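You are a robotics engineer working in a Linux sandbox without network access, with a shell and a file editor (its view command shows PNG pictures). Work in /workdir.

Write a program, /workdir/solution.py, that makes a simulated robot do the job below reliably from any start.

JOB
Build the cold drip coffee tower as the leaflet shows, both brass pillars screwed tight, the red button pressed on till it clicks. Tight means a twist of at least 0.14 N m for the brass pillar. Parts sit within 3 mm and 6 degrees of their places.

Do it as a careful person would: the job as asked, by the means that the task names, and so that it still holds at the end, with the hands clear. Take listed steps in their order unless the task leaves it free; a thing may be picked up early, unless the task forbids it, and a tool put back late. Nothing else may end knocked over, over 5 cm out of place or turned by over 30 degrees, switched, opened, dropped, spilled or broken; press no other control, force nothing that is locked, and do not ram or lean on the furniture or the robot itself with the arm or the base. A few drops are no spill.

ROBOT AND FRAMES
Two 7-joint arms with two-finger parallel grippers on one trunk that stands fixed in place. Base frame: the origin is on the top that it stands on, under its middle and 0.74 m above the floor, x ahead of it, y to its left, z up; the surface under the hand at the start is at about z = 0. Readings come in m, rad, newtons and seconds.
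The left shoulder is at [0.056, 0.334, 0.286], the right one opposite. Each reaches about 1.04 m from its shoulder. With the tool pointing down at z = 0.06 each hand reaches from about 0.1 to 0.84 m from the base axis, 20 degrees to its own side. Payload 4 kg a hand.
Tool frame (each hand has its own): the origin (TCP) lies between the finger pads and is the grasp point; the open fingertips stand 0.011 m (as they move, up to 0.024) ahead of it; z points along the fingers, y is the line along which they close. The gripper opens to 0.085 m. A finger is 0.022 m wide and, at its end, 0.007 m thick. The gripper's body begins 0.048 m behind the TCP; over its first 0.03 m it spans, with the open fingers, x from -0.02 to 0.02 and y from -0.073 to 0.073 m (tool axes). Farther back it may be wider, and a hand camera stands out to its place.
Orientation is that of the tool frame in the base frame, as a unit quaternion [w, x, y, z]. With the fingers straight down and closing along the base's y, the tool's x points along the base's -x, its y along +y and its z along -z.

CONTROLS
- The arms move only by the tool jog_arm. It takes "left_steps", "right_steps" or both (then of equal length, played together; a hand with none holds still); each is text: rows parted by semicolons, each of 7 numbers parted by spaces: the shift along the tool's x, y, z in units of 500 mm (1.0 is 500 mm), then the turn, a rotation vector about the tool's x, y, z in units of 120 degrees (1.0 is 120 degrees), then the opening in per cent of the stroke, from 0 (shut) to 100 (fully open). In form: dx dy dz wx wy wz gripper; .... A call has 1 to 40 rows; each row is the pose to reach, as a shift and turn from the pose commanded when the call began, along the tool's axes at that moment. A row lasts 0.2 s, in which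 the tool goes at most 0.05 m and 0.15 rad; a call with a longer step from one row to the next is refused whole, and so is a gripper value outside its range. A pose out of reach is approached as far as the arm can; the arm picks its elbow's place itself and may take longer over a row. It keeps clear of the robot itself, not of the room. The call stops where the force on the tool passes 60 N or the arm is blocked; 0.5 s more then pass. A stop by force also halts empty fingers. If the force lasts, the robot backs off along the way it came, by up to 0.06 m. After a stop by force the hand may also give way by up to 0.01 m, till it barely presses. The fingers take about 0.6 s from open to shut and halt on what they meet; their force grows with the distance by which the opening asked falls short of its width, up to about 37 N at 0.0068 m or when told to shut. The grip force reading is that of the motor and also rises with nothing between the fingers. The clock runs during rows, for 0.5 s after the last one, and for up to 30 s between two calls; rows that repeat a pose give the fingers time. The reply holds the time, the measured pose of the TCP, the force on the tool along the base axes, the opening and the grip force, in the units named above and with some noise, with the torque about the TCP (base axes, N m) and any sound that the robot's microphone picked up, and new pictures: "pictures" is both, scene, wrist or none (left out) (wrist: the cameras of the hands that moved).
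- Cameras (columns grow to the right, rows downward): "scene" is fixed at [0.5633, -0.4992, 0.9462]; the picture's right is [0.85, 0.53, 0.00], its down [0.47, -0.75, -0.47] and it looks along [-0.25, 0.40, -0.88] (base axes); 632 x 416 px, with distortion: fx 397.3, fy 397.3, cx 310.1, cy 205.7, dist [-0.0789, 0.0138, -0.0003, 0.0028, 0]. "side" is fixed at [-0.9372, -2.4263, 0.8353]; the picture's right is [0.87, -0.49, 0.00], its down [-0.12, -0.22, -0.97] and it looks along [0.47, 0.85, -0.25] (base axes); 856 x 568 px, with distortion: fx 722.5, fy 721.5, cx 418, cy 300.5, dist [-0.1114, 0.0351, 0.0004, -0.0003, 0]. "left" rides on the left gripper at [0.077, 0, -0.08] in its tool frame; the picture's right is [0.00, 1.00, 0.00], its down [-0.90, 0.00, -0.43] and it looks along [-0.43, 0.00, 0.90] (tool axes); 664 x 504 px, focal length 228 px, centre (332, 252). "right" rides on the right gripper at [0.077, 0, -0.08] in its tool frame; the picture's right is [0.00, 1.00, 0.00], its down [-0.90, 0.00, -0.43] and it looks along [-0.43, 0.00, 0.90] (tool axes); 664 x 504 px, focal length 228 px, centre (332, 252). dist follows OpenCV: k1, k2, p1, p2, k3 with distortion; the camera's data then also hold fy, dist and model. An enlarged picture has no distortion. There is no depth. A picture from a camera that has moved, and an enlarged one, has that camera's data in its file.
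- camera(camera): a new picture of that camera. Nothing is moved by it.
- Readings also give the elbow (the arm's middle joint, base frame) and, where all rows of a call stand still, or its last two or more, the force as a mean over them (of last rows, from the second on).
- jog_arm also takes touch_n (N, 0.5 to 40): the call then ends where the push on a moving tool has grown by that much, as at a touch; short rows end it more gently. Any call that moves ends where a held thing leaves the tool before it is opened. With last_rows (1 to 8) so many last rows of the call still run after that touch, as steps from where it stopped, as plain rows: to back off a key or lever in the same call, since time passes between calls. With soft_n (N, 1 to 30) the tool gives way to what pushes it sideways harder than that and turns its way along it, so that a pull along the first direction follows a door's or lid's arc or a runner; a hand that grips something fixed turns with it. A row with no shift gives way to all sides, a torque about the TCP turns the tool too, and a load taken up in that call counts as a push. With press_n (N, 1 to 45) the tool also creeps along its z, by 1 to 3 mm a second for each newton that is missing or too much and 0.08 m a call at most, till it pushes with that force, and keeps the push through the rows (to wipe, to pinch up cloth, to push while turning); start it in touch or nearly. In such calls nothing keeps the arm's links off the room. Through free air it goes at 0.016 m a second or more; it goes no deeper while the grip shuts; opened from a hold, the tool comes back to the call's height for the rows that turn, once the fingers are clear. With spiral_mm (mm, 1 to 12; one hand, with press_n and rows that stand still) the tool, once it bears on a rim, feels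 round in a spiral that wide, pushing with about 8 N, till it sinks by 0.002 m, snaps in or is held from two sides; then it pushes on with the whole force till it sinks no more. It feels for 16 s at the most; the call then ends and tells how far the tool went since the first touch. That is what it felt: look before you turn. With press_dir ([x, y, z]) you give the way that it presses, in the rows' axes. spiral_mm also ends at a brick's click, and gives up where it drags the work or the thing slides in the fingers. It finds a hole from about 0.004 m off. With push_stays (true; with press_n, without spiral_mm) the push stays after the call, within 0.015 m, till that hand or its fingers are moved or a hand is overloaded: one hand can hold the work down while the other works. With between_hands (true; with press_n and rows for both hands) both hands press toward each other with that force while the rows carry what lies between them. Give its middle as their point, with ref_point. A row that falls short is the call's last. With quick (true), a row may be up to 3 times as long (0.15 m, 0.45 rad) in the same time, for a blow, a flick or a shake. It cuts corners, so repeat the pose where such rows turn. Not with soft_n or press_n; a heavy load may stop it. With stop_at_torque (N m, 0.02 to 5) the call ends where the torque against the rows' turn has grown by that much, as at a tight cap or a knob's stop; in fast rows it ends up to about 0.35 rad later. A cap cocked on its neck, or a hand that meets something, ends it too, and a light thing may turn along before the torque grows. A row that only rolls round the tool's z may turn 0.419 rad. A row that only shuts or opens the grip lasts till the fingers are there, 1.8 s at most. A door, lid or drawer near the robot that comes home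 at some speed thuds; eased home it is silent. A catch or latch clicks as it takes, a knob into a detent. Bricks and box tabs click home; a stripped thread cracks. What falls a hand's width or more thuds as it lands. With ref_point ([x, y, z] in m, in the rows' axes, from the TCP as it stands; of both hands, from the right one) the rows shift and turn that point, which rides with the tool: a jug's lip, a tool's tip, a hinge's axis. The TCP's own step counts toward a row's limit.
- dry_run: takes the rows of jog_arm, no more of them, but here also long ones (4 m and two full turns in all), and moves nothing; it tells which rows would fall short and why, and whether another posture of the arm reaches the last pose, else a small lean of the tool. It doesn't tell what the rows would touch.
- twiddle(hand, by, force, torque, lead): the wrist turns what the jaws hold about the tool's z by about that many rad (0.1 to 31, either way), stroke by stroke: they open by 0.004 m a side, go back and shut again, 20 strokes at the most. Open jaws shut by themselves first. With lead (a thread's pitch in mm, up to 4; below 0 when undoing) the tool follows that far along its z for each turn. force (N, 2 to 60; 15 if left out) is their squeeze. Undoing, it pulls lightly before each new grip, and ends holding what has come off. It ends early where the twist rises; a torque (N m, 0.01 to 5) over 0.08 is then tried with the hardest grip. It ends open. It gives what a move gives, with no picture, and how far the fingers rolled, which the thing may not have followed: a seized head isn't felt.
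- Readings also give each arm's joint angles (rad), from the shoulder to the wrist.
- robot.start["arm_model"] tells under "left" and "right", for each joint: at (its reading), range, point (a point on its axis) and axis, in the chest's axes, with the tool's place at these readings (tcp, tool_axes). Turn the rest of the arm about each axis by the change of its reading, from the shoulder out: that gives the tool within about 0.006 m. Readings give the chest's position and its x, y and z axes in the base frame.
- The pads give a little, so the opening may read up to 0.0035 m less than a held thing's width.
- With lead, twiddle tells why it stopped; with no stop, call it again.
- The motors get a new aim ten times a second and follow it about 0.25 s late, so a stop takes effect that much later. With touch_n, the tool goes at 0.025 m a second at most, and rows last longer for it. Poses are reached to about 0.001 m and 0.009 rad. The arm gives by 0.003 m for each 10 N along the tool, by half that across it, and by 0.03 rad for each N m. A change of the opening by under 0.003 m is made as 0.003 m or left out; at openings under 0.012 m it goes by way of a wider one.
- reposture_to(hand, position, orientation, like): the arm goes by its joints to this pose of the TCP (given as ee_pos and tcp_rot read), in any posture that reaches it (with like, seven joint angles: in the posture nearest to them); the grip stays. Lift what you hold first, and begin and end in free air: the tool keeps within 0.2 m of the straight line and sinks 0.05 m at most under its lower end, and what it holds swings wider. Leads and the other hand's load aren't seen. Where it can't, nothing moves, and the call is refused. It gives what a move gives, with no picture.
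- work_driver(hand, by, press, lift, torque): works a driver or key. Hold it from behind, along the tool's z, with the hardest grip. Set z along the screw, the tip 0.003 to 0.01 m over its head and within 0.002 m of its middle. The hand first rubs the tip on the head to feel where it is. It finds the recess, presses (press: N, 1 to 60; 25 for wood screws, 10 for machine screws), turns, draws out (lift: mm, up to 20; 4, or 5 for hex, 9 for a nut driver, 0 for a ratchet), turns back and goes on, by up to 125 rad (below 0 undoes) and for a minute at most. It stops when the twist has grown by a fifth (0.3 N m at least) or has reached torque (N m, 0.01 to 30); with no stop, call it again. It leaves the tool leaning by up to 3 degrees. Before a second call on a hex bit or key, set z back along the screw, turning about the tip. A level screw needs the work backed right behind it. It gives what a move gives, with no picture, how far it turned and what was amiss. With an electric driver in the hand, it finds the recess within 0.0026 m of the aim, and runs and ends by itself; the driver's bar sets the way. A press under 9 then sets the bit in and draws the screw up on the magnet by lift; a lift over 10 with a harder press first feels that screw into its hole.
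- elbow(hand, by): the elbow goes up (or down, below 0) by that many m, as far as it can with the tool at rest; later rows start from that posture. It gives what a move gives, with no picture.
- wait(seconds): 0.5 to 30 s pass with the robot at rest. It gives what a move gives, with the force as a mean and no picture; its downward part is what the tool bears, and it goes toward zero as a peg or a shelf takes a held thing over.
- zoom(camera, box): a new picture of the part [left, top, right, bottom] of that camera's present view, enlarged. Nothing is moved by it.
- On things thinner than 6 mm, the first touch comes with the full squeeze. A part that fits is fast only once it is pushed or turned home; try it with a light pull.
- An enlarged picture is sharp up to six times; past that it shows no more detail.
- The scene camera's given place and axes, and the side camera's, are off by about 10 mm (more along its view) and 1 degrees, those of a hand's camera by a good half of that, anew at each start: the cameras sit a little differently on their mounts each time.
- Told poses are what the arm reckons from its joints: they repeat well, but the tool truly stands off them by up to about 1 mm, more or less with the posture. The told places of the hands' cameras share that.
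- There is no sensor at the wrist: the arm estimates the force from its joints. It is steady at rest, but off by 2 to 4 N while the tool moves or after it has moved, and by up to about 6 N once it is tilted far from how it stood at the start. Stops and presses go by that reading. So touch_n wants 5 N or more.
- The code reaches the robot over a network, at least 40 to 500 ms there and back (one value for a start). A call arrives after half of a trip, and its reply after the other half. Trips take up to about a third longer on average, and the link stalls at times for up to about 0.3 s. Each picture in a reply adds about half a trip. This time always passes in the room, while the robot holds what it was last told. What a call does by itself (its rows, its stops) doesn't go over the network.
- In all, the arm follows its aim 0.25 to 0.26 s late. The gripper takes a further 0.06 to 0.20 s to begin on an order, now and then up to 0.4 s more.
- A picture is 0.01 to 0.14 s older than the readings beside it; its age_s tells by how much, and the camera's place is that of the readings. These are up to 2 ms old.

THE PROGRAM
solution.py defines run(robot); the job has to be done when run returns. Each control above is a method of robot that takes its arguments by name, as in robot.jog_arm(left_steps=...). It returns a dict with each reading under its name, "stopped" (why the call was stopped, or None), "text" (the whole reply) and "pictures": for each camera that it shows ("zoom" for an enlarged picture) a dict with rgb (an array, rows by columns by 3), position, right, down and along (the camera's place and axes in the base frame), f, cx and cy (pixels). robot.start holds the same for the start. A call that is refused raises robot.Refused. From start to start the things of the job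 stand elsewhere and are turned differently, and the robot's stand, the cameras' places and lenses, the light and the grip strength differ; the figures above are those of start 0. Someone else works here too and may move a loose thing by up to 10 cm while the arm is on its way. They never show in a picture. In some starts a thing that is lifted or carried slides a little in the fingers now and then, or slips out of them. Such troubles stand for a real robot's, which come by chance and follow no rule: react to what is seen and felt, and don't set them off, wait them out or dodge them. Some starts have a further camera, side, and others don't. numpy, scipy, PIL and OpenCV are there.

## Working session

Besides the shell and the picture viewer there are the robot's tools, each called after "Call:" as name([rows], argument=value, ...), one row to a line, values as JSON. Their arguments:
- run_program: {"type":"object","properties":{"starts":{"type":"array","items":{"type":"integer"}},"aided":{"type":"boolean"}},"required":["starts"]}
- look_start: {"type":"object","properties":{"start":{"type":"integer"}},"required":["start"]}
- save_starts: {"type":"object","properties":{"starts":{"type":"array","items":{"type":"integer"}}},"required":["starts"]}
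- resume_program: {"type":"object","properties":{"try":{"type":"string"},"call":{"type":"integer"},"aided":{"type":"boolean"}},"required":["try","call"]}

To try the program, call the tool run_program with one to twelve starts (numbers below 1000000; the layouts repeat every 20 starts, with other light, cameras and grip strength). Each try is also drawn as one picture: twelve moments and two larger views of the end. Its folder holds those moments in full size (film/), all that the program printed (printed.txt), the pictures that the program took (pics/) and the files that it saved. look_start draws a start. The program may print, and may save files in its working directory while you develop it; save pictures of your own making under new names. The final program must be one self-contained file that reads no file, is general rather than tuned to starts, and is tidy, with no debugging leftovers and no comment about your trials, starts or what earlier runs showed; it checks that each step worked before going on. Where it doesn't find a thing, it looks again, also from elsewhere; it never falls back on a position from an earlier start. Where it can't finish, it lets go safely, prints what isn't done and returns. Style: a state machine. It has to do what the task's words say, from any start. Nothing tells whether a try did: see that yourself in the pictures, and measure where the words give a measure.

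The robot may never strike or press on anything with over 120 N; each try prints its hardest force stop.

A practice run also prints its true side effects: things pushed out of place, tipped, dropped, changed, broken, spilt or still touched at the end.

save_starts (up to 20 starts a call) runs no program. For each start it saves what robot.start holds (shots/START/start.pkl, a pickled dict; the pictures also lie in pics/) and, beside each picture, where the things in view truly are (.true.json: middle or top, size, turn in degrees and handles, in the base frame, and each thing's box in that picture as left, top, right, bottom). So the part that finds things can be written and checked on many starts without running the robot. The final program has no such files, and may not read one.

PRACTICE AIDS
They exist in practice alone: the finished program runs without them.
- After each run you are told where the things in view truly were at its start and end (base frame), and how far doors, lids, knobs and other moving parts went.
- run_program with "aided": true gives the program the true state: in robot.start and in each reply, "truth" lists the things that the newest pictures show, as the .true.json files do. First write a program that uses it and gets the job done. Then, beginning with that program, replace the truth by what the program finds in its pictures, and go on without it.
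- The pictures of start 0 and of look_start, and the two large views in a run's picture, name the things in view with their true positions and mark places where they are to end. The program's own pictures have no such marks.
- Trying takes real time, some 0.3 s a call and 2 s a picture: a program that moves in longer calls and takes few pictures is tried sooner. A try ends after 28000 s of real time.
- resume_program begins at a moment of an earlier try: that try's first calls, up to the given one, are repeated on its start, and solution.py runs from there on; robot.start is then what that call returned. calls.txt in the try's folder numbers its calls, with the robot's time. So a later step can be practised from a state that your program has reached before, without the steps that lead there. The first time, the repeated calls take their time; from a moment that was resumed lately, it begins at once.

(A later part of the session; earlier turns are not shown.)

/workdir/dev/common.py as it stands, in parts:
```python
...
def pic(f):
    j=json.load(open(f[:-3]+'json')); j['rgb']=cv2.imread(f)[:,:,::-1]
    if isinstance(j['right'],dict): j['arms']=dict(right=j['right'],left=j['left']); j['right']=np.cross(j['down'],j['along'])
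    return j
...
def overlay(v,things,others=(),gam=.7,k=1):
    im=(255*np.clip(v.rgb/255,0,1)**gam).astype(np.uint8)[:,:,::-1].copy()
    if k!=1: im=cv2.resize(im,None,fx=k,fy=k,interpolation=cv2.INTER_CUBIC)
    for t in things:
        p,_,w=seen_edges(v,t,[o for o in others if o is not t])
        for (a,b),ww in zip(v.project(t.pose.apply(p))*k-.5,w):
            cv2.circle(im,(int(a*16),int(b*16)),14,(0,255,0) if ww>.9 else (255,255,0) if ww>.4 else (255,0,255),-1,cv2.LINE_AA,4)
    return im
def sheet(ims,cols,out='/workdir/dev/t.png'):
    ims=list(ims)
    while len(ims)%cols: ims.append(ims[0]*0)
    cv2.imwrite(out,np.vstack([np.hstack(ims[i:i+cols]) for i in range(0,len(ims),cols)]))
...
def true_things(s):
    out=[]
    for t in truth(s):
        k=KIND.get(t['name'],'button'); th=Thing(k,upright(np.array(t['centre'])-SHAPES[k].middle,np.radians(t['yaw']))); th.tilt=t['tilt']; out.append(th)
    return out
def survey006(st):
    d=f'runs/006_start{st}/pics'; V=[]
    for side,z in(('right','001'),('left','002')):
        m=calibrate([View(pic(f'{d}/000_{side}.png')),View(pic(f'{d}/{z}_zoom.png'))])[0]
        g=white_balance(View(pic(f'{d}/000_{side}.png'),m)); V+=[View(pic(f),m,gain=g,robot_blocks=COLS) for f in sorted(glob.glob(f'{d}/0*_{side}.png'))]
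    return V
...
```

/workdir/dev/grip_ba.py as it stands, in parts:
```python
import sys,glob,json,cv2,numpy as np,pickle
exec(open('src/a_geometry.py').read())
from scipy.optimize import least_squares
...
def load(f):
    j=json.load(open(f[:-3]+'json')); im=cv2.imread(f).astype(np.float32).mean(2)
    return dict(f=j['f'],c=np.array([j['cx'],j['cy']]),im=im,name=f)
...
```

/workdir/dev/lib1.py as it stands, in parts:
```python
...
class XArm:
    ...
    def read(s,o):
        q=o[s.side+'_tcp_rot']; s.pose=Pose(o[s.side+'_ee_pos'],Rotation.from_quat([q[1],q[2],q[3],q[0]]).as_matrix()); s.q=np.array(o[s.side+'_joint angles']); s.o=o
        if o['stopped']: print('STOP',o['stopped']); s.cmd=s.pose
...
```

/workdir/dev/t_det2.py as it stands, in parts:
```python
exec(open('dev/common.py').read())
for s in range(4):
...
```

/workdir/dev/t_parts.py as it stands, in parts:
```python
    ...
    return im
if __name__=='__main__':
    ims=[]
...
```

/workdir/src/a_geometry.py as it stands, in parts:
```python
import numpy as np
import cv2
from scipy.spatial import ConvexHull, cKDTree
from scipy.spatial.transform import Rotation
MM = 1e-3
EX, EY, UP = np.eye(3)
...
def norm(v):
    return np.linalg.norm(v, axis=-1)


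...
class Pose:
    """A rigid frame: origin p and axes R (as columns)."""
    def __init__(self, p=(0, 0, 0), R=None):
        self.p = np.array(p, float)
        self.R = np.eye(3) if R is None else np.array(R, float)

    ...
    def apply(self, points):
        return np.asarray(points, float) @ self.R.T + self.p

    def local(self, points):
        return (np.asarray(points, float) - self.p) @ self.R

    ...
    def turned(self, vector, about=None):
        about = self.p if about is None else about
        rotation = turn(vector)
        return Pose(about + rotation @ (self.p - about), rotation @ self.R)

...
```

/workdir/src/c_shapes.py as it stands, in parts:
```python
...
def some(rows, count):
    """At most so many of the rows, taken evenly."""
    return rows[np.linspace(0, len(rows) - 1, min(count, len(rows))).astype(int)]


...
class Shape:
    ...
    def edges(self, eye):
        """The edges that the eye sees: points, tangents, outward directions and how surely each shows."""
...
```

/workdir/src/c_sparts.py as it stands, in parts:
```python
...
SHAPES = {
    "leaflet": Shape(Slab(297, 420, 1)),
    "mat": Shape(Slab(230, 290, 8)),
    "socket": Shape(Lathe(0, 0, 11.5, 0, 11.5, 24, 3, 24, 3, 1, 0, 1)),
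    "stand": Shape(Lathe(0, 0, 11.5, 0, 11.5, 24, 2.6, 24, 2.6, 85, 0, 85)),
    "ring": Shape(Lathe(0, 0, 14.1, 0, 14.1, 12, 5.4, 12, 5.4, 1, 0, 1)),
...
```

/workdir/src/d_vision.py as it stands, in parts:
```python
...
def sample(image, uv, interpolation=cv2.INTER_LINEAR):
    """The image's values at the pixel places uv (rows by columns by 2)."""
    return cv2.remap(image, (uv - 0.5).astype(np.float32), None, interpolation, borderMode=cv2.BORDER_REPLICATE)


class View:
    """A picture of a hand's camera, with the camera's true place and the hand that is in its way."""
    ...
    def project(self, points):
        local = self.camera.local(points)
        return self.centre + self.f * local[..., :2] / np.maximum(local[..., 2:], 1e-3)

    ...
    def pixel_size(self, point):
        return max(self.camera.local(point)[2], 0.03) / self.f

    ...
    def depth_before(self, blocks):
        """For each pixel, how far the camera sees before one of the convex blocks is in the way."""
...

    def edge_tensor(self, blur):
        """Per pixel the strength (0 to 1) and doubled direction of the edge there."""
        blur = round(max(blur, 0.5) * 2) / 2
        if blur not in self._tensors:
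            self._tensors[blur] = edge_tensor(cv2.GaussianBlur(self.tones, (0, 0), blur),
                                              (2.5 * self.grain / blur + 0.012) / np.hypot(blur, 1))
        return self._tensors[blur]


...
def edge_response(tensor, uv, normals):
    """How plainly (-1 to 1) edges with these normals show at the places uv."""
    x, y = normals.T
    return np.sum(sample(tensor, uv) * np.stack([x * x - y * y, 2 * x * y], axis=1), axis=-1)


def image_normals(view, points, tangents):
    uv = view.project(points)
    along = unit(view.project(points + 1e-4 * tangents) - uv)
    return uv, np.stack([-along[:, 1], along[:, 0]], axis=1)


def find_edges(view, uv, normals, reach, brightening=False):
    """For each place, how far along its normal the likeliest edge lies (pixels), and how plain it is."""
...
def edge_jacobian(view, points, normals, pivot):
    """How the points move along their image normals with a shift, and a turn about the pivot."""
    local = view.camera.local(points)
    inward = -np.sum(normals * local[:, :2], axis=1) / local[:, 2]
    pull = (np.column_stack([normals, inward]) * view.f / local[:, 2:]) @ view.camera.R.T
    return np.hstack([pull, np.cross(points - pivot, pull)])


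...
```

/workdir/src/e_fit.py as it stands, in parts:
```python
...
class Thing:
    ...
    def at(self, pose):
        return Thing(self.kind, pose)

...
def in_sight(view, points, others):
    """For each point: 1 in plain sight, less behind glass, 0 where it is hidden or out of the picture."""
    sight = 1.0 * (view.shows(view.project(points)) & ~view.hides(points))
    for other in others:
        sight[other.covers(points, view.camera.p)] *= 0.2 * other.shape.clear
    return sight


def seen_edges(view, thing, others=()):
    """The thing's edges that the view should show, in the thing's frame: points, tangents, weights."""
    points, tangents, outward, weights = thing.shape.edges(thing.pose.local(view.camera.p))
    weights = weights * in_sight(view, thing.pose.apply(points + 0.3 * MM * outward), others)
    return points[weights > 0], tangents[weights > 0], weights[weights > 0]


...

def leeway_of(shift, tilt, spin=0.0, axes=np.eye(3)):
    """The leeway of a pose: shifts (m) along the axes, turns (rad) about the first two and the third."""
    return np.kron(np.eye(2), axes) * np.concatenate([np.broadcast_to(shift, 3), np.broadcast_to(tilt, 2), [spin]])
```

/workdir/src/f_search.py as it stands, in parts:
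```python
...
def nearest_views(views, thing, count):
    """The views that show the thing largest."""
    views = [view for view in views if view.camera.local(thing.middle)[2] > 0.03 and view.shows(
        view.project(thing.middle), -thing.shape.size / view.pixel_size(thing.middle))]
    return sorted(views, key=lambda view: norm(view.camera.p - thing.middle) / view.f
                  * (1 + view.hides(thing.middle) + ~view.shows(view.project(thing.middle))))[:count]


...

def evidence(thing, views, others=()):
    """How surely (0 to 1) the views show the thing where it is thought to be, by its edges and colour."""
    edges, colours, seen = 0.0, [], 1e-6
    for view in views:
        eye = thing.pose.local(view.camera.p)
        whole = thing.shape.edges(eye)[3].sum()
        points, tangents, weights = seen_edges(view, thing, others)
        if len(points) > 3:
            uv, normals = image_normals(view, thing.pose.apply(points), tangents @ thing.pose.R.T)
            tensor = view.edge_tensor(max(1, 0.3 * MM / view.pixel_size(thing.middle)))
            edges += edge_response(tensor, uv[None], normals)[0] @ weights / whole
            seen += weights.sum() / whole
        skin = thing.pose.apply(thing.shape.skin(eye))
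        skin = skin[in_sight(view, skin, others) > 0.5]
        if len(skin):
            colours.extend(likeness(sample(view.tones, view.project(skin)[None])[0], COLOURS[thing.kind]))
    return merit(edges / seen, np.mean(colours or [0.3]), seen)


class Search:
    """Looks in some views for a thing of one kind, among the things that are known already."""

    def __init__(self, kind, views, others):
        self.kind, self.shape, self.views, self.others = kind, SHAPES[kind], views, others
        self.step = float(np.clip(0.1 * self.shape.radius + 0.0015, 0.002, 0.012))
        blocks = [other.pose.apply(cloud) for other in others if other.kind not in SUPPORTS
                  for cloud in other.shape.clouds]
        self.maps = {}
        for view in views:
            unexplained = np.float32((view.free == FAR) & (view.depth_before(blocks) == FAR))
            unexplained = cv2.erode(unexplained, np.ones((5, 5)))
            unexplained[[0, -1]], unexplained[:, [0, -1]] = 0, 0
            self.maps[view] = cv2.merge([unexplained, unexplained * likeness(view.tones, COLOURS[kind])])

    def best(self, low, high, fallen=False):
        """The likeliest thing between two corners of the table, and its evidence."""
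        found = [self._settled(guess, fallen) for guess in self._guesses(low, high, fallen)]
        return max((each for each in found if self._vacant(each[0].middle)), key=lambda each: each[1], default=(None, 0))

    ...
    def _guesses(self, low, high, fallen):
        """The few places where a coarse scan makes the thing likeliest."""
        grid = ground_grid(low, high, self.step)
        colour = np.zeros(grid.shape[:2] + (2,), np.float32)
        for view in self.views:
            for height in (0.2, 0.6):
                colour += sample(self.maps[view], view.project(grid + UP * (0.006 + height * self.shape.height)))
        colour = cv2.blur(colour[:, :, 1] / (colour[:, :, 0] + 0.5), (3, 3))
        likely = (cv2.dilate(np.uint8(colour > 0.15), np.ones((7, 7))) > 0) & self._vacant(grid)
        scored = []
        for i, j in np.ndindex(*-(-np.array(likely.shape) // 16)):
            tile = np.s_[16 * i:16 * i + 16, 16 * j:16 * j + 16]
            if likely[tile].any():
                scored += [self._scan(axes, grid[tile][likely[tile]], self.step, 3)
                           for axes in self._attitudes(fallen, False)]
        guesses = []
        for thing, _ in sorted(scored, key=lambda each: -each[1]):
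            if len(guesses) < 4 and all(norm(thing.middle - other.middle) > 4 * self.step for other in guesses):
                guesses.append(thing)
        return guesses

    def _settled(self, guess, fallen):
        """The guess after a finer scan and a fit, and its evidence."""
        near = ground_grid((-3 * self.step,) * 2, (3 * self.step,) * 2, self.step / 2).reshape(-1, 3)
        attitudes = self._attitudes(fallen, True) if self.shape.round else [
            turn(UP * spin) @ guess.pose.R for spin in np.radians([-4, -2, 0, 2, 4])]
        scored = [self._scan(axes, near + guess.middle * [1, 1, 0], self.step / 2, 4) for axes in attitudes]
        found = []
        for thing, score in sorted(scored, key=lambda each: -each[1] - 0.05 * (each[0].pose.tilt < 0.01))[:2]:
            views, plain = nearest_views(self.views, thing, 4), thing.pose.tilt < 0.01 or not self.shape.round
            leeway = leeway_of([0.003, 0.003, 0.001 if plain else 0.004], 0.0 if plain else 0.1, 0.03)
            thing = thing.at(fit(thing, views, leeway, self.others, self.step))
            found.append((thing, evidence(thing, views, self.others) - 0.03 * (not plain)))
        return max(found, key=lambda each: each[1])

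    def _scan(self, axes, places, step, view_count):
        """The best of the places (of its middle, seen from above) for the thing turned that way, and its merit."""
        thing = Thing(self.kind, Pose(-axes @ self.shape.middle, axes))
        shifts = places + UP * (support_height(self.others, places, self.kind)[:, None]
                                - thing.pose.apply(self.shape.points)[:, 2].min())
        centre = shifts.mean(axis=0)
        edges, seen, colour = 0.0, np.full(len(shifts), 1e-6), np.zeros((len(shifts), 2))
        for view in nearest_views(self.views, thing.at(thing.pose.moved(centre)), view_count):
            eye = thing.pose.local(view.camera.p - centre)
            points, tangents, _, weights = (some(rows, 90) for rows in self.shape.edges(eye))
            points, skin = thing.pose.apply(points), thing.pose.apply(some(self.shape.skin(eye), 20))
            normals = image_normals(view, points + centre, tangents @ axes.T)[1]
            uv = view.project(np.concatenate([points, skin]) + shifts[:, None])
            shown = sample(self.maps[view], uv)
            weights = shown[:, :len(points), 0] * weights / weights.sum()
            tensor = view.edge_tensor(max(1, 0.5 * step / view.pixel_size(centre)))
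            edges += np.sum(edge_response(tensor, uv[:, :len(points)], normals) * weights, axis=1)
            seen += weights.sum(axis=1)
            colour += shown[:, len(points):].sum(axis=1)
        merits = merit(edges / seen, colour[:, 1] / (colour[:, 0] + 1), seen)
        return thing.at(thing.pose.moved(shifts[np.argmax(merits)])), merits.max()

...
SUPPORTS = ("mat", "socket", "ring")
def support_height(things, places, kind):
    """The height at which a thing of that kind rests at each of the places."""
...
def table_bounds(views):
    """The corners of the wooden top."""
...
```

```bash
cd /workdir; python3 - <<'E'
s=open('src/e_fit.py').read()
i=s.index("def seen_edges"); j=s.index("def leeway_of")
s=s[:i]+'''def seen_edges(view, thing, others=(), focus=None):
    """The thing's edges that the view should show, in the thing's frame: points, tangents, weights.

    A focus is a point of the thing and a radius; edges beyond it are left out.
    """
    points, tangents, outward, weights = thing.shape.edges(thing.pose.local(view.camera.p))
    weights = weights * in_sight(view, thing.pose.apply(points + 0.3 * MM * outward), others)
    if focus:
        weights = weights * (norm(points - focus[0]) < focus[1])
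    return points[weights > 0], tangents[weights > 0], weights[weights > 0]


def snap(thing, views, leeway, others, focus):
    """The shift (in units of the leeway) at which the thing's edges show best, and the step of that search."""
    spans = np.maximum(norm(leeway[:3, :3].T), 1e-9)
    step = max(spans.max() / 5, 0.4 * MM)
    grid = np.meshgrid(*[np.arange(-int(2.2 * span / step), int(2.2 * span / step) + 1) * step / span for span in spans])
    grid = np.stack(grid, axis=-1).reshape(-1, 3)
    score = -0.008 * np.sum(grid ** 2, axis=1)
    for view in views:
        points, tangents, weights = (some(rows, 150) for rows in seen_edges(view, thing, others, focus))
        if len(points) > 3:
            points = thing.pose.apply(points)
            normals = image_normals(view, points, tangents @ thing.pose.R.T)[1]
            tensor = view.edge_tensor(max(1, 0.5 * step / view.pixel_size(points[0])))
            uv = view.project(points + (grid @ leeway[:3, :3].T)[:, None])
            score += edge_response(tensor, uv, normals) @ weights / (weights.sum() + 10)
    return grid[np.argmax(score)], step


def fit(thing, views, leeway, others=(), focus=None):
    """The thing, moved so that its edges lie on those of the pictures.

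    The leeway's columns are the moves (shift, then turn about its middle) that its pose is likely off by.
    """
    def placed(amounts):
        change = leeway @ amounts
        return thing.at(thing.pose.turned(change[3:], thing.middle).moved(change[:3]))

    shift, step = snap(thing, views, leeway, others, focus)
    moved = np.append(shift, np.zeros(3))
    pixels = [view.pixel_size(thing.middle) for view in views]
    finest = max(1.3 * min(pixels), 0.3 * MM)
    widest = max(1.5 * step, thing.shape.size * norm(leeway[3:].T).max(), finest)
    for width in np.append(np.geomspace(widest, finest, 4), finest):
        A, b, now = np.eye(6), -moved, placed(moved)
        for view, pixel in zip(views, pixels):
            points, tangents, weights = seen_edges(view, now, others, focus)
            if len(points) < 4:
                continue
            points, span = now.pose.apply(points), max(width / pixel, 1.3)
            uv, normals = image_normals(view, points, tangents @ now.pose.R.T)
            found, plain = find_edges(view, uv, normals, span)
            J = edge_jacobian(view, points, normals, now.middle) @ leeway
            noise, change = np.hypot(0.5 * span, 0.3 * MM / pixel), np.zeros(6)
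            for _ in range(3):
                trust = weights * plain / (1 + ((found - J @ change) / (0.4 * span)) ** 2) / noise ** 2
                here = J.T @ (J * trust[:, None]), J.T @ (trust * found)
                change = np.linalg.solve(np.eye(6) + here[0], here[1] - moved)
            A, b = A + here[0], b + here[1]
        moved = moved + np.linalg.solve(A, b)
    return placed(moved)


'''+s[j:]
s=s.replace("def leeway_of(shift, tilt, spin=0.0,","def leeway_of(shift, tilt=0.0, spin=0.0,")
open('src/e_fit.py','w').write(s)

s=open('src/d_vision.py').read()
s=s.replace('''    def edge_tensor(self, blur):''','''    def masked(self, thing):
        """The same view, with all left out that lies behind the thing."""
        view = copy.copy(self)
        view.free = np.minimum(self.free, self.depth_before([thing.pose.apply(thing.shape.points)]))
        return view

    def shifted(self, shift):
        view = copy.copy(self)
        view.camera = self.camera.moved(shift)
        return view

    def edge_tensor(self, blur):''')
open('src/d_vision.py','w').write(s)
s=open('src/a_geometry.py').read()
s=s.replace("import numpy as np\nimport cv2\n","import copy\nimport enum\nfrom typing import NamedTuple\n\nimport cv2\nimport numpy as np\n")
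open('src/a_geometry.py','w').write(s)

s=open('src/f_search.py').read()
s=s.replace("def evidence(thing, views, others=()):","def evidence(thing, views, others=(), focus=None):")
s=s.replace('''        whole = thing.shape.edges(eye)[3].sum()
        points, tangents, weights = seen_edges(view, thing, others)
''','''        points, _, _, weights = thing.shape.edges(eye)
        whole = weights[norm(points - focus[0]) < focus[1]].sum() if focus else weights.sum()
        points, tangents, weights = seen_edges(view, thing, others, focus)
''')
s=s.replace('''    def __init__(self, kind, views, others):
        self.kind, self.shape, self.views, self.others = kind, SHAPES[kind], views, others
''','''    def __init__(self, kind, views, others, level=None):
        self.kind, self.shape, self.views, self.others, self.level = kind, SHAPES[kind], views, others, level
''')
s=s.replace('''                colour += sample(self.maps[view], view.project(grid + UP * (0.006 + height * self.shape.height)))''',
'''                colour += sample(self.maps[view], view.project(grid + UP * ((self.level or 0.006) + height * self.shape.height)))''')
s=s.replace('''        shifts = places + UP * (support_height(self.others, places, self.kind)[:, None]
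                                - thing.pose.apply(self.shape.points)[:, 2].min())
''','''        level = self.level or support_height(self.others, places, self.kind)[:, None]
        shifts = places + UP * (level - thing.pose.apply(self.shape.points)[:, 2].min())
''')
s=s.replace('''            leeway = leeway_of([0.003, 0.003, 0.001 if plain else 0.004], 0.0 if plain else 0.1, 0.03)
            thing = thing.at(fit(thing, views, leeway, self.others, self.step))
''','''            leeway = leeway_of([self.step / 2, self.step / 2, 0.001 if plain else 0.003], 0.1 * (not plain),
                               0.03 * (not self.shape.round))
            thing = fit(thing, views, leeway, self.others)
''')
s=s.replace('''found = [self._settled(guess, fallen) for''','''found = [self.near(guess, fallen) for''').replace("    def _settled(self, guess, fallen):","    def near(self, guess, fallen=False):")
s=s.replace('''if other.kind not in SUPPORTS
                  for cloud''','''if other.kind not in SUPPORTS
                  for cloud''')
open('src/f_search.py','w').write(s)
E
cat > dev/t_det.py <<'E'
exec(open('dev/common.py').read())
import gzip
ORDER='leaflet mat mat base deck deck coaster tank collar chamber spreader seat pillar pillar filter finial finial button lid stand carafe ring'.split()
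def survey012(d):
    rec=pickle.load(gzip.open(d+'/rec.pkl.gz')); fs=sorted(glob.glob(d+'/pics/*.png'))[-len(rec):]; V=[]
    for r,f in zip(rec,fs):
        v=View(pic(f),Pose(*r['mount']),gain=r['gain']); v.free=r['free'].astype(np.float32); V.append(v)
    return V
def detect(V,s,show=True):
    lo,hi=table_bounds(V); print('table',lo,hi); T=[]; TT=true_things(s); out=[]
    for k in ORDER:
        t0=time.time(); S=Search(k,V,T); t,e=S.best(lo,hi); dt=time.time()-t0
        if t is None: out.append(f'{k}:NONE'); continue
        T.append(t); c=[(norm(t.middle-o.middle),o.tilt) for o in TT if o.kind==k.replace('stand','rod')]; err=min(c) if c else (0,0)
        last=ORDER.count(k)==sum(o.kind==k for o in T); e2=Search(k,V,T).best(lo,hi)[1] if last and show else 0
        out.append(f'{k} {e:.2f}/{e2:.2f} {err[0]*1000:.0f}mm'+(f' t{np.degrees(t.pose.tilt):.0f}/{err[1]}' if k!='leaflet' and (err[1] or t.pose.tilt>.01) else '')+f' {dt:.0f}s')
    print(s,' | '.join(out)); return T
if __name__=='__main__':
    for a in sys.argv[1:]:
        s=int(a.split('start')[-1]); V=survey012(a) if 'start' in a else survey006(s); T=detect(V,s)
    sheet([overlay(v,T,T) for v in V[1::2]],4)
E
export OMP_NUM_THREADS=1 OPENBLAS_NUM_THREADS=1; (python3 dev/t_det.py 3 runs/012_start1 > /tmp/a.txt &  python3 dev/t_det.py 0 runs/012_start35 > /tmp/b.txt; wait); cat /tmp/a.txt /tmp/b.txt
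```

```text
table [-0.06 -0.54] [0.72 0.64]
3 leaflet 0.83/0.14 0mm 2s | mat 0.56/0.00 0mm 1s | mat 0.56/0.22 0mm 1s | base 0.62/0.11 2mm 8s | deck 0.66/0.00 2mm 3s | deck 0.61/0.16 3mm 3s | coaster 0.65/0.21 2mm 2s | tank 0.64/0.16 1mm t13/14 3s | collar 0.87/0.08 3mm 1s | chamber 0.57/0.07 1mm 3s | spreader 0.88/0.22 2mm 1s | seat 0.64/0.14 1mm 2s | pillar 0.58/0.00 54mm 2s | pillar 0.58/0.15 2mm 2s | filter 0.44/0.29 1mm 1s | finial 0.78/0.00 2mm 1s | finial 0.69/0.28 2mm 1s | button 0.69/0.00 0mm 0s | lid 0.53/0.35 2mm 2s | stand 0.42/0.17 1mm 1s | carafe 0.34/0.35 571mm t0/17 2s | ring 0.65/0.29 0mm 1s
table [-0.06 -0.6 ] [0.63 0.59]
1 leaflet 0.72/0.15 0mm 2s | mat 0.69/0.00 0mm 1s | mat 0.61/0.23 0mm 1s | base 0.64/0.21 2mm 6s | deck 0.68/0.00 2mm 4s | deck 0.63/0.57 2mm 3s | coaster 0.67/0.13 4mm 2s | tank 0.74/0.07 2mm 2s | collar 0.84/0.06 2mm 2s | chamber 0.62/0.09 2mm 3s | spreader 0.91/0.39 2mm 1s | seat 0.67/0.26 1mm 3s | pillar 0.52/0.00 1mm 5s | pillar 0.51/0.15 56mm 4s | filter 0.49/0.27 2mm 2s | finial 0.74/0.00 2mm 2s | finial 0.66/0.30 2mm 2s | button 0.76/0.00 0mm 1s | lid 0.44/0.39 3mm t15/13 3s | stand 0.43/0.25 2mm 2s | carafe 0.49/0.34 1mm 4s | ring 0.66/0.34 0mm 2s
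table [-0.06 -0.54] [0.72 0.64]
0 leaflet 0.81/0.18 0mm 2s | mat 0.74/0.00 0mm 1s | mat 0.53/0.27 0mm 1s | base 0.56/0.14 1mm 8s | deck 0.62/0.00 1mm 4s | deck 0.58/0.29 2mm 3s | coaster 0.63/0.20 1mm 2s | tank 0.67/0.00 2mm 1s | collar 0.87/0.07 2mm 1s | chamber 0.58/0.05 2mm 3s | spreader 0.89/0.16 1mm 1s | seat 0.64/0.14 2mm 2s | pillar 0.56/0.00 2mm 3s | pillar 0.54/0.16 54mm 3s | filter 0.45/0.26 1mm 1s | finial 0.68/0.00 2mm 1s | finial 0.64/0.34 2mm 1s | button 0.77/0.00 0mm 1s | lid 0.49/0.36 2mm 2s | stand 0.38/0.16 2mm 1s | carafe 0.37/0.29 1mm 3s | ring 0.62/0.17 0mm 1s
table [-0.06 -0.49] [0.72 0.69]
35 leaflet 0.88/0.17 0mm 2s | mat 0.67/0.00 0mm 1s | mat 0.63/0.25 0mm 1s | base 0.64/0.13 2mm 8s | deck 0.70/0.00 2mm 5s | deck 0.70/0.53 2mm 4s | coaster 0.73/0.24 2mm 2s | tank 0.64/0.08 2mm 3s | collar 0.82/0.00 1mm 2s | chamber 0.57/0.06 1mm 4s | spreader 0.88/0.43 2mm 1s | seat 0.62/0.17 2mm 4s | pillar 0.63/0.00 1mm 5s | pillar 0.60/0.22 54mm 4s | filter 0.47/0.32 1mm 2s | finial 0.73/0.00 1mm 1s | finial 0.64/0.32 2mm 1s | button 0.75/0.00 0mm 1s | lid 0.67/0.40 1mm 3s | stand 0.47/0.43 2mm 2s | carafe 0.40/0.30 1mm 4s | ring 0.69/0.36 0mm 1s
```

```bash
cd /workdir; cat > dev/t_det3.py <<'E'
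exec(open('dev/t_det.py').read().split("if __name__")[0])
V=survey012('runs/012_start35'); T=detect(V,35,False); lo,hi=table_bounds(V); ims=[]
for k in 'deck lid stand spreader carafe finial filter ring'.split():
    t,e=Search(k,V,T).best(lo,hi); vs=nearest_views(V,t,4)
    print(k,round(e,2),t.middle,round(np.degrees(t.pose.tilt)),[round(seen_edges(v,t,T)[2].sum()/t.shape.edges(t.pose.local(v.camera.p))[3].sum(),2) for v in vs])
    v=vs[0]; im=cv2.copyMakeBorder(overlay(v,[t],T),300,300,300,300,0); u=np.clip(v.project(t.middle),-100,700).astype(int)+300; ims.append(im[u[1]-110:u[1]+110,u[0]-110:u[0]+110])
sheet(ims,4)
E
python3 dev/t_det3.py | tail -8
```

```text
deck 0.53 [0.601 0.276 0.004] 0 [np.float64(0.24), np.float64(0.24), np.float64(0.0), np.float64(0.0)]
lid 0.4 [ 0.088 -0.326  0.01 ] 0 [np.float64(0.23), np.float64(0.22), np.float64(0.23), np.float64(0.21)]
stand 0.43 [-0.019 -0.346  0.042] 0 [np.float64(0.0), np.float64(0.2), np.float64(0.02), np.float64(0.28)]
spreader 0.43 [-0.011  0.346  0.007] 0 [np.float64(0.25), np.float64(0.25)]
carafe 0.3 [ 0.012 -0.335  0.031] 14 [np.float64(0.26), np.float64(0.02), np.float64(0.04), np.float64(0.27)]
finial 0.33 [ 0.388 -0.227  0.019] 0 [np.float64(0.91), np.float64(1.0), np.float64(0.9), np.float64(0.91)]
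filter 0.24 [-0.006 -0.34   0.022] 0 [np.float64(0.16), np.float64(0.0), np.float64(0.0), np.float64(0.15)]
ring 0.36 [-0.001 -0.333  0.006] 0 [np.float64(0.23), np.float64(0.0), np.float64(0.25), np.float64(0.0)]
```

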